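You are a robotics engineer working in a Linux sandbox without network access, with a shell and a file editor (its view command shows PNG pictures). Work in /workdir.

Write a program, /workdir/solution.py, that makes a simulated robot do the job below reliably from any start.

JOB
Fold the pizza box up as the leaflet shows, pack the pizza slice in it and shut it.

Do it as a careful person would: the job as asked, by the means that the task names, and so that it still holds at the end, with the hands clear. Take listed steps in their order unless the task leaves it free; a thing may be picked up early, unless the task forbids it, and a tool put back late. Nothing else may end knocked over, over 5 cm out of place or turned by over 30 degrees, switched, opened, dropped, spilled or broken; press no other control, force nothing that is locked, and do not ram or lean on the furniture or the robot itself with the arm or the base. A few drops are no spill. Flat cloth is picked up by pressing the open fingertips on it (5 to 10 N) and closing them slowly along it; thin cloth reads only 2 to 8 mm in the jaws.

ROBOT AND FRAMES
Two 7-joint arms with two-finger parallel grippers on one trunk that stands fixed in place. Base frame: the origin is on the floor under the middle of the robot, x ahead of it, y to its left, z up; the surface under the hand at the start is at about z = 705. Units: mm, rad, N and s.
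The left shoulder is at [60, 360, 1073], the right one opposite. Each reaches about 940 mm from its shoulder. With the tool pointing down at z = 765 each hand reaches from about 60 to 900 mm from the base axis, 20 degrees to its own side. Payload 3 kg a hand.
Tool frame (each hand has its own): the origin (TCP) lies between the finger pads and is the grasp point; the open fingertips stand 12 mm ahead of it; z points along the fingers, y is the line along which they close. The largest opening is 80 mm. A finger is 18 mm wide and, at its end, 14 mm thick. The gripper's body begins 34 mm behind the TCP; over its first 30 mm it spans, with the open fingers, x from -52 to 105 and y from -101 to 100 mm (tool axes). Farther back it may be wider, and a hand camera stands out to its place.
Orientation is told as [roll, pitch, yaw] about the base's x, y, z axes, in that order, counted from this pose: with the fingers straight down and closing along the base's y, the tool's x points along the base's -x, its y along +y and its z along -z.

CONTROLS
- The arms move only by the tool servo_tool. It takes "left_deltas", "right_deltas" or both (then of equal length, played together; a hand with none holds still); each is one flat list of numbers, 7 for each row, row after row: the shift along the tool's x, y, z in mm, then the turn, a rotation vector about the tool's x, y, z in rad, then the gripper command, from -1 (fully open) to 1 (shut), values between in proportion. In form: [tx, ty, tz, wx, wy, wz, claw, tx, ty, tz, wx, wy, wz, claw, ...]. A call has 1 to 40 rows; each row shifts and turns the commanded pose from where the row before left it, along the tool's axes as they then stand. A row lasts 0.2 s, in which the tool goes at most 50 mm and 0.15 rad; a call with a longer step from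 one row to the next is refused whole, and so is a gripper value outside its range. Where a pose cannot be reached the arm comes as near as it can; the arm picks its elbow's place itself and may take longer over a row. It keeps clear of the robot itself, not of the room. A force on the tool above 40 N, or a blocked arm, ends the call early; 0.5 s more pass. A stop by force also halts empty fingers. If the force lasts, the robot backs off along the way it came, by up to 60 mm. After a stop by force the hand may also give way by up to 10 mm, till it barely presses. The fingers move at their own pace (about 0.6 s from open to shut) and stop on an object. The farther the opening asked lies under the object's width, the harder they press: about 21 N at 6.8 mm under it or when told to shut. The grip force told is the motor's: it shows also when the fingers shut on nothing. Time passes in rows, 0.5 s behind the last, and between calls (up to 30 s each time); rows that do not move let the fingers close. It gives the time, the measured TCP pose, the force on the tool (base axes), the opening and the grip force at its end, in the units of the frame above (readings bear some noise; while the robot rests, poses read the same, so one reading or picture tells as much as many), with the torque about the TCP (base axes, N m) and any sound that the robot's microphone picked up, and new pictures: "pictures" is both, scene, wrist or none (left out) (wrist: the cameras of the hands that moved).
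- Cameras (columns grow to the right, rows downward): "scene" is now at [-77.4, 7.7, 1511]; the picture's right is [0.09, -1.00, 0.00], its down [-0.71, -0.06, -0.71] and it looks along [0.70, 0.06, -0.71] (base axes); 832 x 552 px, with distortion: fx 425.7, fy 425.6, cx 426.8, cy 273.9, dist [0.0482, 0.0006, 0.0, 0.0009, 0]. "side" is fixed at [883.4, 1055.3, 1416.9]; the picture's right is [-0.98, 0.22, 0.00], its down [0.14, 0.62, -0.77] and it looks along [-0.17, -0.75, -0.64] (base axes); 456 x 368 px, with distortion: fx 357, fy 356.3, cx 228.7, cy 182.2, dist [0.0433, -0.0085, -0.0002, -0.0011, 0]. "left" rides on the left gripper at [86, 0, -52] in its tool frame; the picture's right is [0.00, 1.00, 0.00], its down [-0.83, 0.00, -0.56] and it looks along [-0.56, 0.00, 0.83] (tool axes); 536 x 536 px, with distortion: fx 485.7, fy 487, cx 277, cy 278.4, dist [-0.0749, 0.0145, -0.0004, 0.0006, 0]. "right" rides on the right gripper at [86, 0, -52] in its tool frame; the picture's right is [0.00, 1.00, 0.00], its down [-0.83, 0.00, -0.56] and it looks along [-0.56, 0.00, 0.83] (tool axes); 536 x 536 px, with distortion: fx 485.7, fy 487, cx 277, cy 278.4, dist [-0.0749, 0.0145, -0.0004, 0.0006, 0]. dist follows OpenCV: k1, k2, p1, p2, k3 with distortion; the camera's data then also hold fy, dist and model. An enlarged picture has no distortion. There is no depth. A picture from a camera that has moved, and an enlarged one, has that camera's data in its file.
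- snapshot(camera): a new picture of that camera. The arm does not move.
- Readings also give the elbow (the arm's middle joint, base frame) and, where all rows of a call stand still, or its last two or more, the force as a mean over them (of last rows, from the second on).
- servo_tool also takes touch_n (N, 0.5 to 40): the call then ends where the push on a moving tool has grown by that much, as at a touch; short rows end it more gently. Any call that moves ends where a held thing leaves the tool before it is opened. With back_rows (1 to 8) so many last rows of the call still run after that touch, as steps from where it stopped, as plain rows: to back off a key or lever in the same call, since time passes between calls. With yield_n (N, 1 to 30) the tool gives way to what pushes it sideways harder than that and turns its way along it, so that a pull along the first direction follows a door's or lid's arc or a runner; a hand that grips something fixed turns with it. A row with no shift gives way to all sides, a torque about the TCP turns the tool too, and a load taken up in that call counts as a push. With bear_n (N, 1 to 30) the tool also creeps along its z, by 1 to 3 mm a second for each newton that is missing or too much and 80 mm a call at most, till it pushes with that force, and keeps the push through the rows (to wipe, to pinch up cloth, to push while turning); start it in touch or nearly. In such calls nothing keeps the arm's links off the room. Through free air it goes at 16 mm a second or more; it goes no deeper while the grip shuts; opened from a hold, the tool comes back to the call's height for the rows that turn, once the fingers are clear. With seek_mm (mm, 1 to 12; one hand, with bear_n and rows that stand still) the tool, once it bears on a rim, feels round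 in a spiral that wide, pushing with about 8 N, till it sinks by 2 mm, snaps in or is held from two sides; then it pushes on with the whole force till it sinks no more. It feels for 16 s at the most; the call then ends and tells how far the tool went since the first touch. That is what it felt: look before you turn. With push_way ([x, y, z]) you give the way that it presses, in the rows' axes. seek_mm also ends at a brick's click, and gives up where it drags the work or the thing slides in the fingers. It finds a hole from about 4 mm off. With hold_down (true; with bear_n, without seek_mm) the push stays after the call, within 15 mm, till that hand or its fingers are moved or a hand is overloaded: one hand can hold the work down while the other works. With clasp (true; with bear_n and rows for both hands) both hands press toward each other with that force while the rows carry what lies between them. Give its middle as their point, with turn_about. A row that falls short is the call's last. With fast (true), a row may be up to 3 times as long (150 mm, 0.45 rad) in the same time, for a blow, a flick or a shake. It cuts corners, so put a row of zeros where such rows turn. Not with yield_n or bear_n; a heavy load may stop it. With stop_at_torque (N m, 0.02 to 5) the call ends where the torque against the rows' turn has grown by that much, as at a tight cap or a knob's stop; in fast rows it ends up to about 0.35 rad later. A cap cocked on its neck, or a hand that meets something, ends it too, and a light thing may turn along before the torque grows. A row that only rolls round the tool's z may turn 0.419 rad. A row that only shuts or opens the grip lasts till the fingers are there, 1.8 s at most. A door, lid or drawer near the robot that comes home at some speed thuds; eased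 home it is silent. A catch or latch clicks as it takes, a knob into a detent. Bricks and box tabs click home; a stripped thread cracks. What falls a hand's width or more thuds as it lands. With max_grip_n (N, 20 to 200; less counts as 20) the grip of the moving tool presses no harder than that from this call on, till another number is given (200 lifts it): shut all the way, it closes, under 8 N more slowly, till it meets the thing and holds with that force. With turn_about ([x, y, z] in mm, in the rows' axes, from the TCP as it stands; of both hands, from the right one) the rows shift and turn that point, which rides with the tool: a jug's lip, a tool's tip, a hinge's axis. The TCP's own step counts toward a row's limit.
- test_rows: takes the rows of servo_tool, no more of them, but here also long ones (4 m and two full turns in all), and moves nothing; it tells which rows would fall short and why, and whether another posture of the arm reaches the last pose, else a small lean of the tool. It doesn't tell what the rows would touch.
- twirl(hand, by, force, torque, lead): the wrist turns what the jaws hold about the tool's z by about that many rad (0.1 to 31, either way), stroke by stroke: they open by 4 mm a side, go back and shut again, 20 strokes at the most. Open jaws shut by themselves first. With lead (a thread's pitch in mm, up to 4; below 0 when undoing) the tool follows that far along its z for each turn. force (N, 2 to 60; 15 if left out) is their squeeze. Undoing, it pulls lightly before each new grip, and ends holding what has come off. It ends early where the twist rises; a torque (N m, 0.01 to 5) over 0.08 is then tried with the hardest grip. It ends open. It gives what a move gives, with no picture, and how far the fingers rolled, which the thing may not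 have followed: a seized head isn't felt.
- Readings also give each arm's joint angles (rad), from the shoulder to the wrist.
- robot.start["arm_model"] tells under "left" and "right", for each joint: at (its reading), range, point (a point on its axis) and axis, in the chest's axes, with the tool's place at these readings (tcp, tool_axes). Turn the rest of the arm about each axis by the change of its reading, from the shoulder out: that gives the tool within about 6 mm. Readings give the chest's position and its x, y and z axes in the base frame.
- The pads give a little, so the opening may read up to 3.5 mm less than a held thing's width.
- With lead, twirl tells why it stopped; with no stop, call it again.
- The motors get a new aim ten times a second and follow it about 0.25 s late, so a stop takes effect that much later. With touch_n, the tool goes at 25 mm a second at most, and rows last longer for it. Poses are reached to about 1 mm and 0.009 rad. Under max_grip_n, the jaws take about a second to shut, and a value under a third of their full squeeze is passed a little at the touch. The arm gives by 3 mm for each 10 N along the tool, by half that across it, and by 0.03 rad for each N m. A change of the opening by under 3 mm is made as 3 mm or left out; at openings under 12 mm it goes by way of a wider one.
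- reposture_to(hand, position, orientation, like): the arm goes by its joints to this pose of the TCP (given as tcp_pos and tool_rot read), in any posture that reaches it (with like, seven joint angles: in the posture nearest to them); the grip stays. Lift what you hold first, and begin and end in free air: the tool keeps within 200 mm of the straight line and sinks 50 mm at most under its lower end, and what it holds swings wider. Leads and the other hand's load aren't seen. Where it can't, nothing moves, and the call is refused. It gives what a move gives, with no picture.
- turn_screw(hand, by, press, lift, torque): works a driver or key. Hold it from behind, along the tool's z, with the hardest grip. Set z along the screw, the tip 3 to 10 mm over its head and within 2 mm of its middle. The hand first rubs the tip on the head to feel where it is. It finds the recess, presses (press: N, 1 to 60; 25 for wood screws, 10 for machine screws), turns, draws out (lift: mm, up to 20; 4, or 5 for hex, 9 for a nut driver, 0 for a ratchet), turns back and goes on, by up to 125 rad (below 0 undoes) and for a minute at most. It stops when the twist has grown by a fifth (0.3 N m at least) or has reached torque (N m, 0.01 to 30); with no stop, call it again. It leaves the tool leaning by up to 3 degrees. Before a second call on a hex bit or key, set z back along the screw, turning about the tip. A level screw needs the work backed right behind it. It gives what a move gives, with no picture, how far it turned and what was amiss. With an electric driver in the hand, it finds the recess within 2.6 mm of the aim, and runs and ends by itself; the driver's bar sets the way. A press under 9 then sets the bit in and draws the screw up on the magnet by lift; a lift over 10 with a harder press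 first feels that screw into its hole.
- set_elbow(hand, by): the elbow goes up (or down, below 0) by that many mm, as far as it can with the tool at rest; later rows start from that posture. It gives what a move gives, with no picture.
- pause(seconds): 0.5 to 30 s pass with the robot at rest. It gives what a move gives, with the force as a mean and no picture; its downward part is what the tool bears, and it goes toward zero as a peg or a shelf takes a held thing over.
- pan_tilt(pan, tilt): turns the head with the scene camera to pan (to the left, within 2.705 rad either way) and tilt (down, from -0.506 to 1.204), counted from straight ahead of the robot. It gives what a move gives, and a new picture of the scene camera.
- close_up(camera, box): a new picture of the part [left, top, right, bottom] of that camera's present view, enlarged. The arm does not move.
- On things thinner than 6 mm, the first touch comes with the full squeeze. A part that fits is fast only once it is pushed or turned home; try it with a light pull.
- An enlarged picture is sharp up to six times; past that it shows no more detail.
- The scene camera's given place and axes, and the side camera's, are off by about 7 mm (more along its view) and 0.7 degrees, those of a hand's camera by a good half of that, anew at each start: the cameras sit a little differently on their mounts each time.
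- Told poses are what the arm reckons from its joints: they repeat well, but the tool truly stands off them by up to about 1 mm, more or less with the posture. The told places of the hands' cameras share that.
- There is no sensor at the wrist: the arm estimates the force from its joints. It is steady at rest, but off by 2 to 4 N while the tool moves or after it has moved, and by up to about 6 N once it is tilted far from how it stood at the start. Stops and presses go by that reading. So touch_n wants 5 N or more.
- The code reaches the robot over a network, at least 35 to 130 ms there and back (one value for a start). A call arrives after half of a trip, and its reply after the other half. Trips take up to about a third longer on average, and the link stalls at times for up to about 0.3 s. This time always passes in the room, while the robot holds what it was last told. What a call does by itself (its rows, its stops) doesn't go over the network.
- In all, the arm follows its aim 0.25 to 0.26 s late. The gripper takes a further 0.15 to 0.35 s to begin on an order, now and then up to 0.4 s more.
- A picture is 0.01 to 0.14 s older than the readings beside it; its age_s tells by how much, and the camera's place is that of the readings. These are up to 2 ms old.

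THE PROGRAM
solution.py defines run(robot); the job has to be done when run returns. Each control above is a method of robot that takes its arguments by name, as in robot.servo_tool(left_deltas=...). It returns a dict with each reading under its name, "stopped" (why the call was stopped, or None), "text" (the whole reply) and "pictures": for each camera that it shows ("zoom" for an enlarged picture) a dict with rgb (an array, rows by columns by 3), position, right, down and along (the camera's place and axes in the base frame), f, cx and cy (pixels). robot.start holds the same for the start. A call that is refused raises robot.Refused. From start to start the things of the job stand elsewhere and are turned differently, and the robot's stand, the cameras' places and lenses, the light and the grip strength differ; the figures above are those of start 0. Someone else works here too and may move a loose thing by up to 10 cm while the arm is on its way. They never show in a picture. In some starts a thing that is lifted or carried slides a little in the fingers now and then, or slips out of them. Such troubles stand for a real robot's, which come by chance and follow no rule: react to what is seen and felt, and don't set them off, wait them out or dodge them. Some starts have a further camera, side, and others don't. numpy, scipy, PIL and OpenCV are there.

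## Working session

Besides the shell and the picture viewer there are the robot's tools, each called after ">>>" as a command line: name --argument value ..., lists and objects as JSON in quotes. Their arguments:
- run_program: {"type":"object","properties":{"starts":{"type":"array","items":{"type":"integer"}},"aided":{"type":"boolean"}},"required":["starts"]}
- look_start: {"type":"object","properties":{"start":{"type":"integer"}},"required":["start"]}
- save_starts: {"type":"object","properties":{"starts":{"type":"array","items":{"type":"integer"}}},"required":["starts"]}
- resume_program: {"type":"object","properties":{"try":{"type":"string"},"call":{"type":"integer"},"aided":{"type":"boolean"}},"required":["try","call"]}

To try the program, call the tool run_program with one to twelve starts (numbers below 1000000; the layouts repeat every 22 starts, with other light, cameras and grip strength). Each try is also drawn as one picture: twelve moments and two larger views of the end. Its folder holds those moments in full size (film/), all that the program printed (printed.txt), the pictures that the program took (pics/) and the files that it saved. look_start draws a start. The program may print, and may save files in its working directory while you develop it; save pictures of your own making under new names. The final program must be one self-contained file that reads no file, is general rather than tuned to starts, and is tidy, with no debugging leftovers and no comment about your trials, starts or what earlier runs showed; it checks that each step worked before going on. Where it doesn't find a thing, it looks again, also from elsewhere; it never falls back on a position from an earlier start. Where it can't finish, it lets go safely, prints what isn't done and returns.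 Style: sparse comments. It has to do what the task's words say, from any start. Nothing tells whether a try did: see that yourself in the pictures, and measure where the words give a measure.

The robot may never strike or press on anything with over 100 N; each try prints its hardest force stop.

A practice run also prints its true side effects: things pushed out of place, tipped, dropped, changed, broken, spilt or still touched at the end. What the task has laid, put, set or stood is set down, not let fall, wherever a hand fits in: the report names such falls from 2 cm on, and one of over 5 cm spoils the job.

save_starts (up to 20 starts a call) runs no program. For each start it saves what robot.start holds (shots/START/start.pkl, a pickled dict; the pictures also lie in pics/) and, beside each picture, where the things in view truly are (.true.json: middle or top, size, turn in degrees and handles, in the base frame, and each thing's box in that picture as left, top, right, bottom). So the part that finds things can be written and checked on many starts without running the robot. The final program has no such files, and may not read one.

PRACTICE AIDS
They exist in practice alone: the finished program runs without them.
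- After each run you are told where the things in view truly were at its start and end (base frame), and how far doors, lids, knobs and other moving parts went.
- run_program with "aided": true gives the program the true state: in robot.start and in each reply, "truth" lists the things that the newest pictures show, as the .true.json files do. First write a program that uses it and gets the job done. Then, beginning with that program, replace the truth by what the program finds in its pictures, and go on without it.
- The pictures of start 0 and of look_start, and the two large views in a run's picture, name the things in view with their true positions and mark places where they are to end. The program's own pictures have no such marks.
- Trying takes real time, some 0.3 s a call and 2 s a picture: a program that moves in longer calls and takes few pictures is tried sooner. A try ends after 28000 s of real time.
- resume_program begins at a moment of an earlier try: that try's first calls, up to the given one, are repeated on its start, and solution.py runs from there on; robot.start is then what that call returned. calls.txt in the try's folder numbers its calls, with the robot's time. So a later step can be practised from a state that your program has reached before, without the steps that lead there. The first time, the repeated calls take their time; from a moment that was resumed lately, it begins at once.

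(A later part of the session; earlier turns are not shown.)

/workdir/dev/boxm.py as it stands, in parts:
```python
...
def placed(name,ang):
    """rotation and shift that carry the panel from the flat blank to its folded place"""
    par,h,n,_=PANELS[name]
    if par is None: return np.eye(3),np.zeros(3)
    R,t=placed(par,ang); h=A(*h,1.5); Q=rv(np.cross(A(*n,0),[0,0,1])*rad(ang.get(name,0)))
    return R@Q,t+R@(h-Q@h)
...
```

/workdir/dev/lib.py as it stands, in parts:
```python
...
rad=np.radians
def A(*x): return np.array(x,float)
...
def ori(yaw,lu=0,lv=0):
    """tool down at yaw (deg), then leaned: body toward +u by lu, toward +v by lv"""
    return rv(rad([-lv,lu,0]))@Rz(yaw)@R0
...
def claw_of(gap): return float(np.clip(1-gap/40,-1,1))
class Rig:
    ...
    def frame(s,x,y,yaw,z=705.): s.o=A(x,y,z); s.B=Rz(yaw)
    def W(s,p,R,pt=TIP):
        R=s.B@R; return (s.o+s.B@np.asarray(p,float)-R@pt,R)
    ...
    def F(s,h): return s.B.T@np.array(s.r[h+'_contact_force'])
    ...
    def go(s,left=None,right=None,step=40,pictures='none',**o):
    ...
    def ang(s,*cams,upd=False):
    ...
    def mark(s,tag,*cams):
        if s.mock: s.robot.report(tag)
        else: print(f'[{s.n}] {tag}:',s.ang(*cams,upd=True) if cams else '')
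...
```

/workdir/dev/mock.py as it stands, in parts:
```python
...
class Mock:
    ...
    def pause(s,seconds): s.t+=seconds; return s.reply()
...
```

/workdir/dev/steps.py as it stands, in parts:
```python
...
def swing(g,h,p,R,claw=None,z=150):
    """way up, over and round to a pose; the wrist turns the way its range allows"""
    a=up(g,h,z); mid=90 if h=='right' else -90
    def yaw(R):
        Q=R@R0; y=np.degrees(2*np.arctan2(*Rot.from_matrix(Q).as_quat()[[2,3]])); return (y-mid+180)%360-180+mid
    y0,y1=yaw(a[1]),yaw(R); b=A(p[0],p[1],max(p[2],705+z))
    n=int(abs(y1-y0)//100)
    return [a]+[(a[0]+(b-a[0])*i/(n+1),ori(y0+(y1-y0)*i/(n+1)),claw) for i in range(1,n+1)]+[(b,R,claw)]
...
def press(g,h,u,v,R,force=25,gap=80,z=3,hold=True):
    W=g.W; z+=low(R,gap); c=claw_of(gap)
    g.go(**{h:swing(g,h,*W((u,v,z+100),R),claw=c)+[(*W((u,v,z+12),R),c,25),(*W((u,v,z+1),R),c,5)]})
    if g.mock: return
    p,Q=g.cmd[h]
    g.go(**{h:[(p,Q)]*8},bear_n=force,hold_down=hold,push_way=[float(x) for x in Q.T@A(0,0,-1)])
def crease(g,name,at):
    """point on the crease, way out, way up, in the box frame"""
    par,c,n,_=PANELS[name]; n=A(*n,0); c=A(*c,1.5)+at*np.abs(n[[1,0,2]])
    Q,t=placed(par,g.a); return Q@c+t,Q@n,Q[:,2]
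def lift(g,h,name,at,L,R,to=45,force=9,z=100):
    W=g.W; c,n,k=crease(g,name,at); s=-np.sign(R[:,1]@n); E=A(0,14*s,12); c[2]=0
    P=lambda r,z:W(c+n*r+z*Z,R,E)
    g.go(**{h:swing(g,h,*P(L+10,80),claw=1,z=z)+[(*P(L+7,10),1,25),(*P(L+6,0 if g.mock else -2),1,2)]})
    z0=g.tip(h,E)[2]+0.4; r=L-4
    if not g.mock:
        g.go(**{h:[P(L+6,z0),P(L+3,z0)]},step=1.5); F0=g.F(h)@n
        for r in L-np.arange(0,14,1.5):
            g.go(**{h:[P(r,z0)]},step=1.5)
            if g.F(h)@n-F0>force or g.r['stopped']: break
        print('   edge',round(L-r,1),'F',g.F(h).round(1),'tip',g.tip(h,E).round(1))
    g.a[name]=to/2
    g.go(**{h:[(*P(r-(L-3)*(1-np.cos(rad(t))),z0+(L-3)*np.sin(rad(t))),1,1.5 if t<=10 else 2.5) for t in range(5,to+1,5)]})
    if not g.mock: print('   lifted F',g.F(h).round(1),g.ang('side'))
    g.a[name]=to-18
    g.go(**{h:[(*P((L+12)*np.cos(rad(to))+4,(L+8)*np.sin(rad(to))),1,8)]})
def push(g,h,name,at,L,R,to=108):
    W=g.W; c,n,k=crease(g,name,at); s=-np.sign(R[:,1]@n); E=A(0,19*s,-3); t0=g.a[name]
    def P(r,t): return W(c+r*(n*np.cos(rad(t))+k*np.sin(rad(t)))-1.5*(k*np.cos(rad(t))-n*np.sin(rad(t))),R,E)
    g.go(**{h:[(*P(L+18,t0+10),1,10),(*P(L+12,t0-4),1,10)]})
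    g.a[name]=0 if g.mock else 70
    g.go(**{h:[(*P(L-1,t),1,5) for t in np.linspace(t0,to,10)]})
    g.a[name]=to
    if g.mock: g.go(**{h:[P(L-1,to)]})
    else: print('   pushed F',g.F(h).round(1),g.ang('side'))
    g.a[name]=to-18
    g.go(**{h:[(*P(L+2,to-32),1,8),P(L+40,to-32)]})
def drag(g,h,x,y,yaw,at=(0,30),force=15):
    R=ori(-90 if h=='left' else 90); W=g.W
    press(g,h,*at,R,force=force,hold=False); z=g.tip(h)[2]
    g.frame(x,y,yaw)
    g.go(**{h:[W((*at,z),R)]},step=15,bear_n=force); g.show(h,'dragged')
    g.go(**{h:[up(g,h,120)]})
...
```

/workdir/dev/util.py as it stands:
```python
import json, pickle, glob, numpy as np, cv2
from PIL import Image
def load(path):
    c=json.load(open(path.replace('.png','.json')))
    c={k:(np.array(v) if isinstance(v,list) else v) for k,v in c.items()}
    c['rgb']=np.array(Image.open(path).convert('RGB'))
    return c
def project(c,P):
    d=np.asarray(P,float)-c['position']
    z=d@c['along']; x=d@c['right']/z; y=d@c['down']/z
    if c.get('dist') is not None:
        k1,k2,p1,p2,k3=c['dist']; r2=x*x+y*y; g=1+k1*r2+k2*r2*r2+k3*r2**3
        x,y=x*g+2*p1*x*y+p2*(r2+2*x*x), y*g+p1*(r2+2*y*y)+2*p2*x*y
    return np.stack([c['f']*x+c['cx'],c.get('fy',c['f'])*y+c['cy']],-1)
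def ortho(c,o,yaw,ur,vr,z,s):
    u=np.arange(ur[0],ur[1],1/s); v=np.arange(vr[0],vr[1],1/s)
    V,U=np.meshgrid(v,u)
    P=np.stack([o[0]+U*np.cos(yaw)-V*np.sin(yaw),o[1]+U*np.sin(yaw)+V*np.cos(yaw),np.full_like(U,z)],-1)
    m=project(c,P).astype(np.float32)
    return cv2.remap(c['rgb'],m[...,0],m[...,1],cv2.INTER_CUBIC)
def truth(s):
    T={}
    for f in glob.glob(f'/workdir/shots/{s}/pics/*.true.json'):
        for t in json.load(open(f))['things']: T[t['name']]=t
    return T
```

```bash
cd /workdir; cat runs/016_start20/calls.txt | sed -n 17,24p | tr '\n' ';'
cat > dev/e6.py <<'E'
def run(robot):
    g=Rig(robot); g.mark('x','side'); W=g.W; h='left'; name='near'; L=59.3
    def side():
        g.ang('side',upd=True); return g.T['pizza box left side']['now']
    R=ori(-90,0,2)
    for to,wait in((60,0),(60,8),(90,0),(90,8),(110,0),(110,8),(130,0),(130,8),(150,0),(150,8)):
        t0=side(); c,n,k=crease(g,name,-35); s=-np.sign(R[:,1]@n)
        def P(r,t):
            d=float(np.interp(t,(15,35,100,125),(8,15,15,0))); E=A(0,(14+d/3)*s,12-d); r=r-np.interp(t,(100,125),(0,14))
            return W(c+r*(n*np.cos(rad(t))+k*np.sin(rad(t)))-1.5*(k*np.cos(rad(t))-n*np.sin(rad(t))),R,E)
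        g.go(left=[(*P(L+12,max(t0-12,12)),1,10)]+[(*P(L-1,t),1,5) for t in np.linspace(t0-3,to,10)])
        a=side(); F=g.F(h).round(1)
        if wait: robot.pause(seconds=wait)
        g.go(left=[(*P(L,t),1,10) for t in np.linspace(to,max(to*.5-5,15),6)]+[P(L+25,max(to*.5-5,15))]); b=side(); robot.pause(seconds=6)
        print(to,wait,'at',a,F,'rest',b,side(),g.o.round(1))
E
dev/mk steps e6
```

```text
17 29.1 s servo_tool;18 34.1 s servo_tool;19 34.1 s snapshot;20 35.2 s servo_tool;21 35.3 s snapshot;22 37.2 s servo_tool;23 38.3 s servo_tool;24 38.4 s snapshot;
```

>>> resume_program --try "016_start20" --call 20 --aided true

```text
start 20: the program ran to its end; ended at 225 s after 76 calls; force stops 0; side effects: slice box inner is still touched; picture: runs/017_start20/film.png
truly, at the start (base frame, mm): pizza box middle [629.0, 32.0, 706.0], turned -13.0 degrees; pizza slice middle [638.0, -280.0, 726.0], turned -95.0 degrees; pizza box inside top [630.0, 33.0, 708.0], turned -13.0 degrees; pizza box left lid wing middle [583.0, 253.0, 706.0], turned to 0.0 degrees (shut 90.0, open 0.0); pizza box left back ear middle [548.0, 153.0, 706.0], turned to 0.0 degrees (shut 90.0, open 0.0); pizza box lid middle [674.0, 229.0, 706.0], turned to 0.0 degrees (shut 90.0, open 0.0); pizza box back wall middle [652.0, 133.0, 706.0], turned to -0.0 degrees (shut 90.0, open 0.0); pizza box lid flap middle [694.0, 320.0, 706.0], turned to 0.0 degrees (shut 90.0, open 0.0); pizza box left side middle [526.0, 55.0, 706.0], turned to -0.0 degrees (shut 90.0, open 0.0); pizza box right lid wing middle [767.0, 212.0, 706.0], turned to 0.0 degrees (shut 90.0, open 0.0); pizza plate middle [643.0, -280.0, 714.0], turned -95.0 degrees; pizza box right back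 ear middle [755.0, 106.0, 706.0], turned to 0.0 degrees (shut 90.0, open 0.0); pizza box inner wall middle [592.0, -133.0, 706.0], turned to -0.0 degrees (shut 90.0, open 0.0); pizza box right side middle [733.0, 8.0, 706.0], turned to -0.0 degrees (shut 90.0, open 0.0); pizza box wall top middle [599.0, -102.0, 706.0], turned to -0.0 degrees (shut 90.0, open 0.0); pizza box left front ear middle [504.0, -43.0, 706.0], turned to -0.0 degrees (shut 90.0, open 0.0)
truly, at the end (base frame, mm): pizza box middle [605.0, 169.0, 707.0], turned -10.0 degrees; pizza slice middle [638.0, -280.0, 726.0], turned -95.0 degrees; pizza box inside top [605.0, 170.0, 708.0], turned -10.0 degrees; pizza box inner wall middle [574.0, 2.0, 706.0], turned to 0.2 degrees (shut 90.0, open 0.0); pizza box wall top middle [580.0, 34.0, 706.0], turned to -0.2 degrees (shut 90.0, open 0.0); pizza box front wall middle [586.0, 67.0, 707.0], turned to -0.0 degrees (shut 90.0, open 0.0); pizza box left side middle [528.0, 183.0, 736.0], turned to 86.4 degrees (shut 90.0, open 0.0); pizza box left front ear middle [506.0, 85.0, 736.0], turned to -7.9 degrees (shut 90.0, open 0.0); pizza box right front ear middle [691.0, 51.0, 707.0], turned to 1.1 degrees (shut 90.0, open 0.0); pizza box left back ear middle [542.0, 282.0, 736.0], turned to -8.0 degrees (shut 90.0, open 0.0); pizza box right side middle [709.0, 149.0, 707.0], turned to 0.0 degrees (shut 90.0, open 0.0); pizza box back wall middle [624.0, 271.0, 707.0], turned to 0.0 degrees (shut 90.0, open 0.0); pizza box left lid wing middle [550.0, 388.0, 707.0], turned to 0.0 degrees (shut 90.0, open 0.0); pizza box lid middle [642.0, 368.0, 707.0], turned to -0.0 degrees (shut 90.0, open 0.0); pizza plate middle [643.0, -280.0, 714.0],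 turned -95.0 degrees; pizza box lid flap middle [659.0, 460.0, 707.0], turned to 0.6 degrees (shut 90.0, open 0.0)
truly, parts that move: pizza box left lid wing turns from 90 (shut) to 0 (open) degrees: 0 at the start, 0 to 0 on the way, 0 at the end; pizza box left back ear turns from 90 (shut) to 0 (open) degrees: 0 at the start, -20.8 to 0.1 on the way, -8 at the end; pizza box lid turns from 90 (shut) to 0 (open) degrees: 0 at the start, -0.7 to 0.1 on the way, -0 at the end; pizza box back wall turns from 90 (shut) to 0 (open) degrees: -0 at the start, -2 to 0.3 on the way, 0 at the end; pizza box lid flap turns from 90 (shut) to 0 (open) degrees: 0 at the start, 0 to 0.6 on the way, 0.6 at the end; pizza box left side turns from 90 (shut) to 0 (open) degrees: -0 at the start, -0 to 145.5 on the way, 86.4 at the end; pizza box right lid wing turns from 90 (shut) to 0 (open) degrees: 0 at the start, 0 to 0 on the way, 0 at the end; pizza box right back ear turns from 90 (shut) to 0 (open) degrees: 0 at the start, 0 to 0.3 on the way, 0.3 at the end
[0] x: near=15 box=[596, 171, 707] -9.0 t0
60 0 at 38.4 [-15.8   5.6   8.9] rest 17.1 17.1 [601.6 169.  705. ]
60 8 at 40.6 [-12.9   1.3   7.9] rest 21.1 21.1 [603.8 168.8 705. ]
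90 0 at 82.9 [-2.9  0.5  1.8] rest 40.4 40.4 [604.4 168.9 705. ]
90 8 at 84.2 [-1.2 -0.5  3.9] rest 48.0 48.0 [604.2 168.8 705. ]
110 0 at 109.1 [-2.4  0.4  0.3] rest 54.7 54.7 [604.1 168.9 705. ]
110 8 at 108.6 [-2.6  0.7  4. ] rest 63.1 63.1 [604.1 168.9 705. ]
130 0 at 128.5 [-1.8 -1.5  0.8] rest 68.6 68.6 [604.1 168.9 705. ]
130 8 at 129.6 [-3.7 -0.1  1.9] rest 76.5 76.5 [604.1 168.9 705. ]
150 0 at 141.3 [-13.2   1.5  11.7] rest 80.1 80.1 [604.3 169.  705. ]
150 8 at 141.4 [-11.2  -0.5  12.4] rest 86.4 86.4 [604.8 169.  705. ]
```

```bash
cd /workdir
python3 - <<'E'
s=open('dev/steps.py').read()
i=s.index('def push('); j=s.index('def drag(')
s=s[:i]+'''def push(g,h,name,at,L,R,to=135,wait=8,d=15):
    W=g.W; c,n,k=crease(g,name,at); s=-np.sign(R[:,1]@n); t0=g.a[name]; d=min(d,L*np.sin(rad(t0))-8)
    def P(r,t,out=0):
        E=A(0,(14+d/3)*s,12-d)
        if t>108: E=A(0,14*s,12); r-=d*1.05
        return W(c+r*(n*np.cos(rad(t))+k*np.sin(rad(t)))-1.5*(k*np.cos(rad(t))-n*np.sin(rad(t)))+out*n,R,E)
    g.go(**{h:[(*P(L,t0+15,30),1,15),(*P(L,t0,12),1,10)]})
    g.a[name]=0 if g.mock else 70
    g.go(**{h:[(*P(L-1,t),1,5) for t in np.linspace(t0,to,14)]})
    g.a[name]=to
    if g.mock: g.go(**{h:[P(L-1,to)]})
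    else:
        print('   pushed F',g.F(h).round(1),g.ang('side'))
        if wait: g.robot.pause(seconds=wait)
    g.a[name]=t1=0.62*(to-14)
    g.go(**{h:[(*P(L,t),1,8) for t in np.linspace(to,t1-12,7)]+[P(L,t1-12,20)]})
'''+s[j:]
open('dev/steps.py','w').write(s)
E
cat > dev/e6.py <<'E'
def run(robot):
    g=Rig(robot); g.mark('x','side')
    for name,k in(('near',1),('far',-1)):
        R=ori(-90,5*k,2)
        lift(g,'left',name,-35,59.3,R,to=65); g.mark('lift','side')
        if g.a[name]<15: continue
        for to,w in ((110,2),(110,6),(110,30),(110,30),(135,20)) if k>0 else ((135,20),):
            push(g,'left',name,-35,59.3,ori(-90,0,2),to,w); g.mark(f'{name} {w}','side')
E
dev/mk steps e6
```

```text
(no output)
```

>>> resume_program --try "013_start20" --call 9 --aided true

```text
start 20: the program ran to its end; ended at 229 s after 64 calls; force stops 0; side effects: slice box inner is still touched; picture: runs/018_start20/film.png
truly, at the start (base frame, mm): pizza box middle [629.0, 32.0, 706.0], turned -13.0 degrees; pizza slice middle [638.0, -280.0, 726.0], turned -95.0 degrees; pizza box inside top [630.0, 33.0, 708.0], turned -13.0 degrees; pizza box left lid wing middle [583.0, 253.0, 706.0], turned to 0.0 degrees (shut 90.0, open 0.0); pizza box left back ear middle [548.0, 153.0, 706.0], turned to 0.0 degrees (shut 90.0, open 0.0); pizza box lid middle [674.0, 229.0, 706.0], turned to 0.0 degrees (shut 90.0, open 0.0); pizza box back wall middle [652.0, 133.0, 706.0], turned to -0.0 degrees (shut 90.0, open 0.0); pizza box lid flap middle [694.0, 320.0, 706.0], turned to 0.0 degrees (shut 90.0, open 0.0); pizza box left side middle [526.0, 55.0, 706.0], turned to -0.0 degrees (shut 90.0, open 0.0); pizza box right lid wing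 middle [767.0, 212.0, 706.0], turned to 0.0 degrees (shut 90.0, open 0.0); pizza plate middle [643.0, -280.0, 714.0], turned -95.0 degrees; pizza box right back ear middle [755.0, 106.0, 706.0], turned to 0.0 degrees (shut 90.0, open 0.0); pizza box inner wall middle [592.0, -133.0, 706.0], turned to -0.0 degrees (shut 90.0, open 0.0); pizza box right side middle [733.0, 8.0, 706.0], turned to -0.0 degrees (shut 90.0, open 0.0); pizza box wall top middle [599.0, -102.0, 706.0], turned to -0.0 degrees (shut 90.0, open 0.0); pizza box left front ear middle [504.0, -43.0, 706.0], turned to -0.0 degrees (shut 90.0, open 0.0)
truly, at the end (base frame, mm): pizza box middle [590.0, 173.0, 707.0], turned -7.0 degrees; pizza slice middle [638.0, -280.0, 726.0], turned -95.0 degrees; pizza box inside top [590.0, 174.0, 708.0], turned -7.0 degrees; pizza box inner wall middle [570.0, 5.0, 706.0], turned to 0.2 degrees (shut 90.0, open 0.0); pizza box wall top middle [573.0, 37.0, 706.0], turned to -0.2 degrees (shut 90.0, open 0.0); pizza box front wall middle [577.0, 70.0, 707.0], turned to -0.0 degrees (shut 90.0, open 0.0); pizza box right side middle [671.0, 163.0, 736.0], turned to 79.7 degrees (shut 90.0, open 0.0); pizza box right front ear middle [659.0, 63.0, 736.0], turned to -0.0 degrees (shut 90.0, open 0.0); pizza box left front ear middle [496.0, 83.0, 735.0], turned to -1.3 degrees (shut 90.0, open 0.0); pizza box right back ear middle [683.0, 262.0, 736.0], turned to -0.0 degrees (shut 90.0, open 0.0); pizza box left side middle [509.0, 182.0, 736.0], turned to 80.6 degrees (shut 90.0, open 0.0); pizza box back wall middle [602.0, 276.0, 707.0], turned to -0.0 degrees (shut 90.0, open 0.0); pizza box right lid wing middle [708.0, 366.0, 707.0], turned to -0.0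 degrees (shut 90.0, open 0.0); pizza box left back ear middle [520.0, 282.0, 735.0], turned to -1.3 degrees (shut 90.0, open 0.0); pizza box lid middle [614.0, 373.0, 707.0], turned to -0.0 degrees (shut 90.0, open 0.0); pizza plate middle [643.0, -280.0, 714.0], turned -95.0 degrees
truly, parts that move: pizza box left lid wing turns from 90 (shut) to 0 (open) degrees: 0 at the start, 0 to 0 on the way, 0 at the end; pizza box left back ear turns from 90 (shut) to 0 (open) degrees: 0 at the start, -1.6 to 0.1 on the way, -1.3 at the end; pizza box lid turns from 90 (shut) to 0 (open) degrees: 0 at the start, -0.8 to 0 on the way, -0 at the end; pizza box back wall turns from 90 (shut) to 0 (open) degrees: -0 at the start, -2.3 to 0.1 on the way, -0 at the end; pizza box lid flap turns from 90 (shut) to 0 (open) degrees: 0 at the start, 0 to 0 on the way, 0 at the end; pizza box left side turns from 90 (shut) to 0 (open) degrees: -0 at the start, -0 to 135.6 on the way, 80.6 at the end; pizza box right lid wing turns from 90 (shut) to 0 (open) degrees: 0 at the start, 0 to 0 on the way, -0 at the end; pizza box right back ear turns from 90 (shut) to 0 (open) degrees: 0 at the start, -0.1 to 0.1 on the way, -0 at the end
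[0] x:  box=[590, 171, 707] -7.0 t0
   edge 6.0 F [-11.3   1.    7.6] tip [-133.8  -33.4    0. ]
   lifted F [-5.4  4.8  4.9] back=-2 far_front=2 front=2 near=60 box=[597, 171, 709] -9.0 t2
[11] lift: near=27 box=[597, 171, 707] -9.0 t0
   pushed F [-2.6 -1.3  3. ] near=109 box=[597, 171, 707] -9.0 t0
[16] near 2: near=59 box=[597, 171, 707] -9.0 t0
   pushed F [-2.  -1.2  4.4] near=110 box=[597, 171, 707] -9.0 t0
[21] near 6: near=64 box=[597, 171, 707] -9.0 t0
   pushed F [-3.1 -2.4  4. ] near=110 box=[597, 171, 707] -9.0 t0
[26] near 30: near=64 box=[597, 171, 707] -9.0 t0
   pushed F [-0.4 -2.3  1.9] near=110 box=[597, 171, 707] -9.0 t0
[31] near 30: near=65 box=[597, 171, 707] -9.0 t0
   pushed F [-2.7 -1.5  2.7] near=135 box=[597, 171, 707] -9.0 t0
[36] near 20: near=81 box=[597, 171, 707] -9.0 t0
   edge 13.5 F [13.5  4.2  2.3] tip [ 1.278e+02 -2.990e+01 -1.000e-01]
   lifted F [5.7 5.3 7.4] far=65 near=81 box=[590, 173, 707] -7.0 t0
[52] lift: far=30 near=81 box=[590, 173, 707] -7.0 t0
   pushed F [ 2.3 -0.6  4.4] far=134 near=81 box=[590, 173, 706] -7.0 t0
[57] far 20: far=80 near=81 box=[590, 173, 707] -7.0 t0
```

```bash
cd /workdir
cat >> dev/steps.py <<'E'
def ear(g,h,name,to=138,wait=8,r=44,z=32):
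    W=g.W; k=-1 if name.startswith('near') else 1; j=-1 if name.endswith('front') else 1; y0=-90 if h=='left' else 90
    c=A(k*(76.5+(z-1.5)/np.tan(rad(g.a[name.split('_')[0]]))),j*70.7,z)
    def P(t,out=0,dz=0):
        e=A(-k*np.sin(rad(t)),j*np.cos(rad(t)),0); d=A(-k*np.cos(rad(t)),-j*np.sin(rad(t)),0)
        R=ori(y0+k*j*(max(t,90)-90)); l=R.T@d
        return W(c+r*e-d*(1.5+out+9*abs(l[0])+20*abs(l[1]))+dz*Z,R)
    t0=g.a.get(name,0)
    g.go(**{h:swing(g,h,*P(t0,16,60),claw=1,z=110)+[(*P(t0,16),1,20)]})
    g.a[name]=t0 if not g.mock else 70
    g.go(**{h:[(*P(t),1,8) for t in np.linspace(t0,to,14)]})
    g.a[name]=to
    if not g.mock:
        print('   pushed F',g.F(h).round(1),g.ang('side'))
        if wait: g.robot.pause(seconds=wait)
    g.a[name]=t1=0.6*to
    g.go(**{h:[(*P(t),1,12) for t in np.linspace(to,t1-15,5)]+[P(t1-15,0,60)]})
def park(g,h):
    p=A(480,330,950) if h=='left' else A(480,-200,950); R=ori(-90 if h=='left' else 90)
    g.go(**{h:swing(g,h,p,R)})
E
cat > dev/e7.py <<'E'
def run(robot):
    g=Rig(robot)
    if g.mock:
        g.frame(*robot.args); g.a.update(near=80,far=80); park(g,'left'); press(g,'right',0,-168,ori(90,0,-12),30)
    g.mark('x','side')
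    for n in('near_back','far_back'):
        ear(g,'left',n); g.mark(n,'side')
    press(g,'left',0,120,ori(-90,0,0),20); g.mark('hold','side')
    for n in('near_front','far_front'):
        ear(g,'right',n); g.mark(n,'side')
E
dev/mk steps e7; python3 dev/mock.py 20 590 173 -7; tail -3 runs/018_start20/calls.txt
```

```text
x              llim=23(q4) rbox=23(body/near_front)
near_back      lbox=11(body/near_back) llim=22(q4) rbox=23(body/near_front)
far_back       lbox=11(body/near_back) rbox=23(body/near_front)
hold           lbox=9(block/far_back) rbox=23(body/near_front)
near_front     **arms=-25(8-15) lbox=9(block/far_back) rbox=11(body/near_front)
far_front      **arms=-3(8-8) lbox=9(block/far_back) rbox=11(body/near_front)
t 58.400000000000006
71 224.7 s pause
72 228.8 s servo_tool
73 228.8 s snapshot
```

```bash
cd /workdir; sed -i "s/press(g,'left',0,120,ori(-90,0,0),20)/press(g,'left',0,120,ori(-90,0,16),20)/" dev/e7.py; dev/mk steps e7; python3 dev/mock.py 20 590 173 -7 | tail -4
```

```text
hold           lbox=19(block/far_back) rbox=23(body/near_front)
near_front     **arms=-0(8-15) lbox=19(block/far_back) rbox=11(body/near_front)
far_front      arms=29(8-8) lbox=19(block/far_back) rbox=11(body/near_front)
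t 58.60000000000001
```

>>> resume_program --try "018_start20" --call 72 --aided true

```text
start 20: the program ran to its end; ended at 312 s after 28 calls; force stops 2, the hardest at 42 N; side effects: slice box left back ear is still touched; picture: runs/019_start20/film.png
truly, at the start (base frame, mm): pizza box middle [629.0, 32.0, 706.0], turned -13.0 degrees; pizza slice middle [638.0, -280.0, 726.0], turned -95.0 degrees; pizza box inside top [630.0, 33.0, 708.0], turned -13.0 degrees; pizza box left lid wing middle [583.0, 253.0, 706.0], turned to 0.0 degrees (shut 90.0, open 0.0); pizza box left back ear middle [548.0, 153.0, 706.0], turned to 0.0 degrees (shut 90.0, open 0.0); pizza box lid middle [674.0, 229.0, 706.0], turned to 0.0 degrees (shut 90.0, open 0.0); pizza box back wall middle [652.0, 133.0, 706.0], turned to -0.0 degrees (shut 90.0, open 0.0); pizza box lid flap middle [694.0, 320.0, 706.0], turned to 0.0 degrees (shut 90.0, open 0.0); pizza box left side middle [526.0, 55.0, 706.0], turned to -0.0 degrees (shut 90.0, open 0.0); pizza box right lid wing middle [767.0, 212.0, 706.0], turned to 0.0 degrees (shut 90.0, open 0.0); pizza plate middle [643.0, -280.0, 714.0], turned -95.0 degrees; pizza box right back ear middle [755.0, 106.0, 706.0], turned to 0.0 degrees (shut 90.0, open 0.0); pizza box inner wall middle [592.0, -133.0, 706.0], turned to -0.0 degrees (shut 90.0, open 0.0); pizza box right side middle [733.0, 8.0, 706.0], turned to -0.0 degrees (shut 90.0, open 0.0); pizza box wall top middle [599.0, -102.0, 706.0], turned to -0.0 degrees (shut 90.0, open 0.0); pizza box left front ear middle [504.0, -43.0, 706.0], turned to -0.0 degrees (shut 90.0, open 0.0)
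truly, at the end (base frame, mm): pizza box middle [641.0, 172.0, 708.0], turned 9.0 degrees; pizza box inside top [641.0, 173.0, 710.0], turned 9.0 degrees; pizza box back wall middle [625.0, 274.0, 706.0], turned to 1.5 degrees (shut 90.0, open 0.0); pizza box right front ear middle [738.0, 87.0, 740.0], turned to -0.1 degrees (shut 90.0, open 0.0); pizza box left back ear middle [537.0, 256.0, 733.0], turned to -12.3 degrees (shut 90.0, open 0.0); pizza box right side middle [722.0, 186.0, 738.0], turned to 79.4 degrees (shut 90.0, open 0.0); pizza box front wall middle [658.0, 69.0, 711.0], turned to -1.0 degrees (shut 90.0, open 0.0); pizza box wall top middle [663.0, 37.0, 711.0], turned to 1.1 degrees (shut 90.0, open 0.0); pizza box lid middle [609.0, 371.0, 706.0], turned to -0.0 degrees (shut 90.0, open 0.0); pizza box right back ear middle [706.0, 284.0, 735.0], turned to 0.0 degrees (shut 90.0, open 0.0); pizza box left side middle [559.0, 159.0, 737.0], turned to 76.8 degrees (shut 90.0, open 0.0); pizza box left lid wing middle [515.0, 360.0, 707.0], turned to 0.1 degrees (shut 90.0, open 0.0); pizza box inner wall middle [668.0, 5.0, 712.0], turned to 1.1 degrees (shut 90.0, open 0.0); pizza box left front ear middle [582.0, 62.0, 741.0], turned to 14.7 degrees (shut 90.0, open 0.0); pizza box lid flap middle [594.0, 464.0, 707.0], turned to 0.7 degrees (shut 90.0, open 0.0); pizza box leaflet middle [984.0, 374.0, 838.0], turned -83.0 degrees
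truly, parts that move: pizza box left lid wing turns from 90 (shut) to 0 (open) degrees: 0 at the start, 0 to 0.1 on the way, 0.1 at the end; pizza box left back ear turns from 90 (shut) to 0 (open) degrees: 0 at the start, -12.9 to 29.9 on the way, -12.3 at the end; pizza box lid turns from 90 (shut) to 0 (open) degrees: 0 at the start, -0.8 to 1.6 on the way, -0 at the end; pizza box back wall turns from 90 (shut) to 0 (open) degrees: -0 at the start, -2.3 to 1.5 on the way, 1.5 at the end; pizza box lid flap turns from 90 (shut) to 0 (open) degrees: 0 at the start, 0 to 0.7 on the way, 0.7 at the end; pizza box left side turns from 90 (shut) to 0 (open) degrees: -0 at the start, -0 to 135.6 on the way, 76.8 at the end; pizza box right lid wing turns from 90 (shut) to 0 (open) degrees: 0 at the start, 0 to 0 on the way, 0 at the end; pizza box right back ear turns from 90 (shut) to 0 (open) degrees: 0 at the start, -0.1 to 4.2 on the way, 0 at the end
[0] x: far=80 near=81 box=[590, 173, 707] -7.0 t0
  ! 236.7 stopped in row 21 (right hand): the force on the tool passed its limit at 40 N (the readings are from after the stop); the commanded pose is now the measured one
   pushed F [1.1 0.6 0.1] back=-2 far=79 lid=2 near=88 near_back=29 box=[620, 142, 707] -12.0 t1
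[5] near_back: back=-2 far=79 near=81 near_back=24 box=[626, 131, 707] -12.0 t1
   pushed F [1.3 0.2 1.7] far=101 far_back=2 near=80 near_back=23 box=[586, 128, 707] -5.0 t0
[10] far_back: back=-2 far=80 far_back=2 near=80 near_back=23 box=[584, 130, 707] -4.0 t1
[13] hold: far=80 far_back=2 near=78 near_back=15 box=[585, 130, 707] -4.0 t0
  ! 284.3 stopped in row 21 (right hand): the force on the tool passed its limit at 42 N (the readings are from after the stop); the commanded pose is now the measured one
   pushed F [ 0.  -0.1  1.9] far=86 far_back=4 front=-3 near=98 near_back=-11 near_front=31 box=[614, 147, 708] 1.0 t1
[18] near_front: far=79 near=77 near_back=-13 near_front=15 box=[641, 172, 708] 9.0 t1
  ! 299.9 right hand out of reach, approached as far as the arm can: row 8 (row 8: the arm is stretched; short by 38.0 mm and 0.035 rad)
  ! 300.8 right hand out of reach, approached as far as the arm can: row 1 (row 1: the arm is stretched; short by 5.0 mm and 0.0 rad)
   pushed F [-0.8 -0.2  0.2] far=79 near=77 near_back=-12 near_front=15 box=[641, 172, 708] 9.0 t1
  ! 311.7 right hand out of reach, approached as far as the arm can: row 8 (row 8: the arm is stretched; short by 6.0 mm and 0.052 rad)
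[23] far_front: far=79 near=77 near_back=-12 near_front=15 box=[641, 172, 708] 9.0 t1
```

```bash
cd /workdir/runs/019_start20; tail -28 calls.txt | tr '\n' ';' | sed 's/servo_tool/sv/g; s/snapshot/sn/g'; python3 - <<'E'
t=open('log.txt').read().split('\n\n')
for i in (0,1,9,10):
    print(i,' | '.join(l for l in t[i].split('\n') if not any(k in l for k in('joint','elbow','chest','head','gripper_force','finger_gap','stops so'))))
E
ls pics film
```

```text
73 228.8 s sn;74 232.2 s sv;75 236.7 s sv;76 236.8 s sn;77 245.3 s pause;78 249.7 s sv;79 249.7 s sn;80 253.2 s sv;81 259.2 s sv;82 259.2 s sn;83 267.8 s pause;84 270.9 s sv;85 271.0 s sn;86 274.1 s sv;87 276.3 s sv;88 276.3 s sn;89 279.6 s sv;90 284.3 s sv;91 284.3 s sn;92 292.9 s pause;93 297.3 s sv;94 297.3 s sn;95 299.9 s sv;96 300.8 s sv;97 300.8 s sn;98 309.4 s pause;99 311.7 s sv;100 311.7 s sn;0 t: 232.2 | left_tcp_pos: [484.6, 299.7, 748.6] | left_tool_rot: [0.0, -0.005, -1.689] | left_contact_force: [-0.1, 1.2, 2.5] | left_wrist_torque: [-0.1, -0.04, 0.06] | right_tcp_pos: [568.6, 3.3, 721.4] | right_tool_rot: [0.0, -0.213, 1.454] | right_contact_force: [-5.2, -2.7, 32.1] | right_still pressing with: 30 | right_wrist_torque: [-0.27, 0.47, 0.49]
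1 t: 236.7 | left_tcp_pos: [567.2, 268.8, 755.2] | left_tool_rot: [0.016, 0.002, -1.724] | left_contact_force: [1.2, 0.5, 0.1] | left_wrist_torque: [-0.05, 0.13, 0.16] | right_tcp_pos: [570.6, -1.9, 721.9] | right_tool_rot: [0.002, -0.202, 1.417] | right_contact_force: [-0.8, -0.2, 3.6] | right_wrist_torque: [0.0, 0.0, 0.0] | stopped in row 21 (right hand): the force on the tool passed its limit at 40 N (the readings are from after the stop); the commanded pose is now the measured one
9 t: 284.3 | left_tcp_pos: [599.2, 267.5, 723.6] | left_tool_rot: [0.017, -0.295, -1.6] | left_contact_force: [0.5, 0.6, 5.1] | left_wrist_torque: [0.16, -0.44, 0.03] | right_tcp_pos: [547.5, 31.7, 750.3] | right_tool_rot: [0.005, 0.033, 1.492] | right_contact_force: [0.0, -0.1, 1.9] | right_wrist_torque: [-0.17, 0.04, -0.14] | stopped in row 21 (right hand): the force on the tool passed its limit at 42 N (the readings are from after the stop); the commanded pose is now the measured one
10 t: 297.3 | left_tcp_pos: [597.2, 266.7, 722.7] | left_tool_rot: [0.0, -0.29, -1.609] | left_contact_force: [0.0, 3.3, 6.3] | left_wrist_torque: [-0.13, 0.3, -0.12] | right_tcp_pos: [529.3, 29.8, 809.3] | right_tool_rot: [0.003, -0.005, 1.508] | right_contact_force: [-1.1, 0.4, 0.0] | right_wrist_torque: [-0.06, -0.11, 0.12]
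film:
00_18s.png
01_29s.png
02_45s.png
03_62s.png
04_101s.png
05_140s.png
06_150s.png
07_180s.png
08_225s.png
09_250s.png
10_284s.png
11_312s.png

pics:
094_side.json
094_side.png
098_side.json
098_side.png
102_side.json
102_side.png
105_side.json
105_side.png
109_side.json
109_side.png
112_side.json
112_side.png
116_side.json
116_side.png
119_side.json
119_side.png
123_side.json
123_side.png
126_side.json
126_side.png
```

```bash
cd /workdir; cat > dev/crop.py <<'E'
import sys,glob; sys.path.insert(0,'/workdir/dev')
from util import *
run=sys.argv[1]; P=[float(x) for x in sys.argv[2].split(',')]; half=float(sys.argv[3]); out=[]
for n in sys.argv[4:]:
    f=glob.glob(f'/workdir/runs/{run}*/pics/{n}*.png')[0]; c=load(f); m=project(c,P); r=half*c['f']/((np.array(P)-c['position'])@c['along']); s=200/r
    out.append(cv2.warpAffine(c['rgb'],np.array([[s,0,200-s*m[0]],[0,s,200-s*m[1]]]),(400,400),flags=cv2.INTER_CUBIC))
while len(out)%min(3,len(out)): out.append(out[0]*0)
k=min(3,len(out)); Image.fromarray(np.vstack([np.hstack(out[i:i+k]) for i in range(0,len(out),k)])).save('/tmp/c.png')
E
python3 dev/crop.py 019 600,160,730 230 094 098 116
```

```text
(no output)
```

View /tmp/c.png

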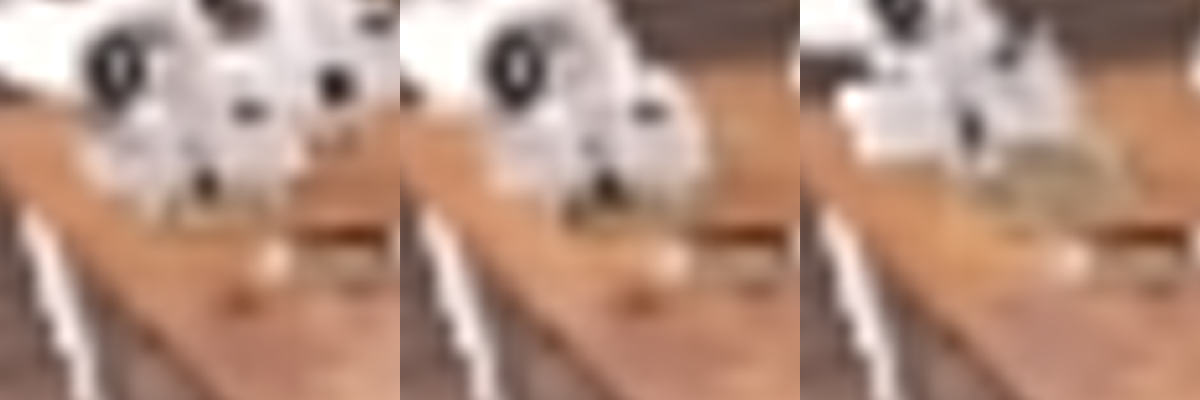

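```bash
cd /workdir
python3 - <<'E'
s=open('dev/steps.py').read()
i=s.index('def ear('); j=s.index('def park(')
s=s[:i]+'''def ear(g,h,name,yaw,to=138,wait=8,r=44,z=51):
    W=g.W; side=name.split('_')[0]; k=-1 if side=='near' else 1; j=-1 if name.endswith('front') else 1
    Rt=placed(name,{side:90})[0].T@ori(yaw)
    def P(t,s=87,dz=0):
        Q,o=placed(name,{side:s,name:t}); return W(Q@A(k*(76.5+z),j*(70.7+r),1.5)+o+dz*Z,Q@Rt,A(0,0,0))
    t0=g.a.get(name,0); s0=g.a[side]; c=claw_of(40)
    g.go(**{h:swing(g,h,*P(t0,s0,45),claw=c,z=110)+[(*P(t0,s0),c,20),(*P(t0,s0),1)]},max_grip_n=20)
    g.go(**{h:[P(t0,s0)]*3+[P(t0)]})
    if not g.mock: print('   gap',g.r[h+'_finger_gap'],g.F(h).round(1))
    g.a[side]=87; g.a[name]=t0
    g.go(**{h:[P(t) for t in np.linspace(t0,to,20)]})
    g.a[name]=to
    if not g.mock:
        print('   turned F',g.F(h).round(1),g.ang('side'))
        if wait: g.robot.pause(seconds=wait)
    g.a[name]=t1=0.6*to; g.a[side]=s0; c=claw_of(24)
    g.go(**{h:[P(t) for t in np.linspace(to,t1,8)]+[P(t1,s0)]+[(*P(t1,s0),c)]*3+[P(t1,s0,50)]})
'''+s[j:]
open('dev/steps.py','w').write(s)
E
cat > dev/e7.py <<'E'
def run(robot):
    g=Rig(robot)
    if g.mock:
        g.frame(*robot.args); g.a.update(near=80,far=80); park(g,'left')
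    g.mark('x','side')
    press(g,'right',0,-168,ori(90,0,-12),12); g.mark('hold','side')
    for n,y in(('far_back',-90),('near_back',90)):
        ear(g,'left',n,y); g.mark(n,'side')
    press(g,'left',0,120,ori(-90,0,20),12); g.mark('hold','side')
    for n in('near_front','far_front'):
        ear(g,'right',n,90); g.mark(n,'side')
E
sed -i 's/return (y-mid+180)%360-180+mid/return (y-mid+185)%360-185+mid if h=="right" else (y-mid+175)%360-175+mid/' dev/steps.py
dev/mk steps e7; python3 dev/mock.py 20 590 173 -7;  python3 dev/mock.py 20 560 200 25
```

```text
x              llim=23(q4)
hold           rbox=23(body/near_front)
far_back       lbox=22(body/far_back) llim=23(q4) rbox=23(body/far_front)
near_back      lbox=22(body/near_back) rbox=23(body/near_front)
hold           lbox=18(cam/lid) ltab=21 rbox=23(body/near_front)
near_front     arms=20(rhand-8) lbox=18(cam/lid) ltab=21 rbox=22(body/near_front)
far_front      **arms=15(8-15) lbox=18(cam/lid) ltab=21 rbox=22(body/far_front)
t 70.79999999999998
x              llim=23(q4)
hold           rbox=23(body/near_front)
far_back       lbox=22(body/far_back) llim=23(q4) rbox=23(body/far_front)
near_back      lbox=22(body/near_back) **lerr=-524 **lhop=-17 **llim=0(q7) rbox=23(body/near_front)
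hold           lbox=18(cam/lid) **lerr=-821 **llim=0(q7) ltab=21 rbox=23(body/near_front)
near_front     lbox=18(cam/lid) ltab=21 rbox=22(body/near_front)
far_front      lbox=18(cam/lid) ltab=21 rbox=22(body/far_front) **rerr=-23 rlim=15(q2) **rreach=0
t 76.2
```

>>> resume_program --try "018_start20" --call 72 --aided true

```text
start 20: the program ran to its end; ended at 340 s after 35 calls; force stops 0; side effects: slice box back is still touched; picture: runs/020_start20/film.png
truly, at the start (base frame, mm): pizza box middle [629.0, 32.0, 706.0], turned -13.0 degrees; pizza slice middle [638.0, -280.0, 726.0], turned -95.0 degrees; pizza box inside top [630.0, 33.0, 708.0], turned -13.0 degrees; pizza box left lid wing middle [583.0, 253.0, 706.0], turned to 0.0 degrees (shut 90.0, open 0.0); pizza box left back ear middle [548.0, 153.0, 706.0], turned to 0.0 degrees (shut 90.0, open 0.0); pizza box lid middle [674.0, 229.0, 706.0], turned to 0.0 degrees (shut 90.0, open 0.0); pizza box back wall middle [652.0, 133.0, 706.0], turned to -0.0 degrees (shut 90.0, open 0.0); pizza box lid flap middle [694.0, 320.0, 706.0], turned to 0.0 degrees (shut 90.0, open 0.0); pizza box left side middle [526.0, 55.0, 706.0], turned to -0.0 degrees (shut 90.0, open 0.0); pizza box right lid wing middle [767.0, 212.0, 706.0], turned to 0.0 degrees (shut 90.0, open 0.0); pizza plate middle [643.0, -280.0, 714.0], turned -95.0 degrees; pizza box right back ear middle [755.0, 106.0, 706.0], turned to 0.0 degrees (shut 90.0, open 0.0); pizza box inner wall middle [592.0, -133.0, 706.0], turned to -0.0 degrees (shut 90.0, open 0.0); pizza box right side middle [733.0, 8.0, 706.0], turned to -0.0 degrees (shut 90.0, open 0.0); pizza box wall top middle [599.0, -102.0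, 706.0], turned to -0.0 degrees (shut 90.0, open 0.0); pizza box left front ear middle [504.0, -43.0, 706.0], turned to -0.0 degrees (shut 90.0, open 0.0)
truly, at the end (base frame, mm): pizza box middle [592.0, 171.0, 707.0], turned -7.0 degrees; pizza box inside top [592.0, 173.0, 708.0], turned -7.0 degrees; pizza box back wall middle [605.0, 274.0, 706.0], turned to -0.0 degrees (shut 90.0, open 0.0); pizza box right front ear middle [635.0, 90.0, 741.0], turned to 81.6 degrees (shut 90.0, open 0.0); pizza box right back ear middle [654.0, 238.0, 741.0], turned to 82.0 degrees (shut 90.0, open 0.0); pizza box left back ear middle [550.0, 252.0, 740.0], turned to 81.8 degrees (shut 90.0, open 0.0); pizza box lid middle [618.0, 372.0, 707.0], turned to 0.1 degrees (shut 90.0, open 0.0); pizza box front wall middle [579.0, 68.0, 707.0], turned to 0.3 degrees (shut 90.0, open 0.0); pizza box right side middle [673.0, 161.0, 736.0], turned to 79.7 degrees (shut 90.0, open 0.0); pizza box left front ear middle [530.0, 103.0, 740.0], turned to 81.7 degrees (shut 90.0, open 0.0); pizza box wall top middle [575.0, 36.0, 707.0], turned to -0.0 degrees (shut 90.0, open 0.0); pizza box left lid wing middle [525.0, 387.0, 707.0], turned to 0.0 degrees (shut 90.0, open 0.0); pizza box inner wall middle [571.0, 3.0, 707.0], turned to 0.1 degrees (shut 90.0, open 0.0); pizza box left side middle [512.0, 181.0, 736.0], turned to 80.5 degrees (shut 90.0, open 0.0); pizza box lid flap middle [630.0, 465.0, 707.0], turned to 0.6 degrees (shut 90.0, open 0.0); pizza box leaflet middle [984.0, 374.0, 838.0], turned -83.0 degrees
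truly, parts that move: pizza box left lid wing turns from 90 (shut) to 0 (open) degrees: 0 at the start, 0 to 0 on the way, 0 at the end; pizza box left back ear turns from 90 (shut) to 0 (open) degrees: 0 at the start, -1.3 to 138.4 on the way, 81.8 at the end; pizza box lid turns from 90 (shut) to 0 (open) degrees: 0 at the start, 0 to 0.7 on the way, 0.1 at the end; pizza box back wall turns from 90 (shut) to 0 (open) degrees: -0 at the start, -0.7 to 0.1 on the way, -0 at the end; pizza box lid flap turns from 90 (shut) to 0 (open) degrees: 0 at the start, 0 to 0.6 on the way, 0.6 at the end; pizza box left side turns from 90 (shut) to 0 (open) degrees: -0 at the start, -0 to 87.1 on the way, 80.5 at the end; pizza box right lid wing turns from 90 (shut) to 0 (open) degrees: 0 at the start, 0 to 0 on the way, 0 at the end; pizza box right back ear turns from 90 (shut) to 0 (open) degrees: 0 at the start, -0.1 to 138.7 on the way, 82 at the end
[0] x: far=80 near=81 box=[590, 173, 707] -7.0 t0
[3] hold: far=80 near=81 box=[590, 173, 707] -7.0 t0
   gap 2.4 [ 0.4 -0.5  0.1]
   turned F [1.5 4.3 2.3] far=87 far_back=139 near=81 box=[590, 172, 707] -7.0 t0
[9] far_back: far=80 far_back=82 near=80 box=[591, 172, 707] -7.0 t0
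   gap 2.7 [-2.8  4.5  1.6]
   turned F [-2.9  6.2  3.5] far=80 far_back=82 near=87 near_back=138 box=[591, 172, 707] -7.0 t0
[15] near_back: far=80 far_back=82 near=81 near_back=82 box=[592, 172, 707] -7.0 t0
[18] hold: far=80 far_back=82 near=81 near_back=82 box=[592, 172, 707] -7.0 t0
   gap 2.7 [-0.5  0.8  1.2]
   turned F [0.9 3.6 1.2] far=80 far_back=82 near=86 near_back=82 near_front=138 box=[591, 171, 707] -7.0 t0
[24] near_front: far=80 far_back=82 near=80 near_back=82 near_front=82 box=[591, 171, 706] -8.0 t0
   gap 2.7 [1.3 1.3 2.4]
   turned F [-2.4  3.2  1.8] far=87 far_back=82 far_front=138 near=80 near_back=82 near_front=82 box=[591, 171, 707] -8.0 t0
[30] far_front: far=80 far_back=82 far_front=82 near=80 near_back=82 near_front=82 box=[592, 171, 707] -7.0 t0
```

```bash
cd /workdir
tail -2 runs/020_start20/calls.txt
python3 - <<'E'
s=open('dev/steps.py').read()
s=s.replace("W=g.W; c,n,k=crease(g,name,at); s=-np.sign(R[:,1]@n); E=A(0,14*s,12); c[2]=0","W=g.W; c,n,k=crease(g,name,at); s=-np.sign(R[:,1]@n); E=A(0,14*s,12); c[2]=0\n    if name=='top': c+=3.5*n")
s+='''def over(g,h,R,path,d=15,log=True):
    s=np.sign(R[1,1])
    def P(a,b,out=0):
        Q,o=placed('inner',dict(front=a,top=b/2,inner=b/2))
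        if a+b<=108: return g.W(Q@A(0,-196.5,0)+o-A(0,out,0),R,A(0,19*s,12-d))
        return g.W(Q@A(0,-196.5+d*1.05,0)+o-A(0,out,0),R,A(0,14*s,12))
    return P
'''
open('dev/steps.py','w').write(s)
E
cat > dev/e8.py <<'E'
def run(robot):
    g=Rig(robot); h='right'
    if g.mock:
        g.frame(*robot.args); g.a.update(near=80,far=80,near_front=82,near_back=82,far_front=82,far_back=82); park(g,'right')
    g.mark('x','side')
    press(g,'left',0,120,ori(-90,0,20),25); g.mark('hold','side')
    lift(g,h,'top',0,61,ori(0,0,5),to=75); g.mark('lift','side')
    P=over(g,h,ori(0),0); b0=g.a['top']+g.a.get('inner',0)
    g.go(right=[(*P(0,b0+15,30),1,15),(*P(0,b0,12),1,10),(*P(0,b0),1,5)])
    a0=0
    for a,b in((10,65),(35,70),(65,75),(92,80),(92,105),(92,125)):
        g.go(right=[(*P(a0+(a-a0)*t,b0+(b-b0)*t),1,6) for t in(.25,.5,.75,1)]); a0,b0=a,b
        if g.mock: g.a.update(front=a,top=b/2,inner=b/2); g.mark('o')
        else: print(a,b,g.F(h).round(1),g.ang('side').replace('far_back=82','').replace('near_back=82',''))
        if b==80: robot.pause(seconds=8)
    robot.pause(seconds=8)
    g.go(right=[(*P(a,b),1,10) for a,b in((92,100),(80,80),(60,70),(40,60),(30,50))]+[P(30,50,30)]); g.mark('rest','side')
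E
dev/mk steps e8; python3 dev/mock.py 20 590 173 -7
```

```text
106 340.3 s servo_tool
107 340.3 s snapshot
x              
hold           lbox=18(cam/lid) ltab=21
lift           lbox=18(cam/lid) ltab=21 **rbox=2(body/inner)
o              lbox=18(cam/lid) ltab=21 rbox=23(body/inner)
o              lbox=18(cam/lid) ltab=21
o              arms=30(rhand-8) lbox=18(cam/lid) ltab=21
o              arms=16(rhand-8) lbox=18(cam/lid) ltab=21 rbox=17(body/inner)
o              arms=21(rhand-8) lbox=18(cam/lid) ltab=21
o              arms=31(rhand-15) lbox=18(cam/lid) ltab=21 rbox=20(body/top)
rest           arms=18(rhand-8) lbox=18(cam/lid) ltab=21
t 62.00000000000001
```

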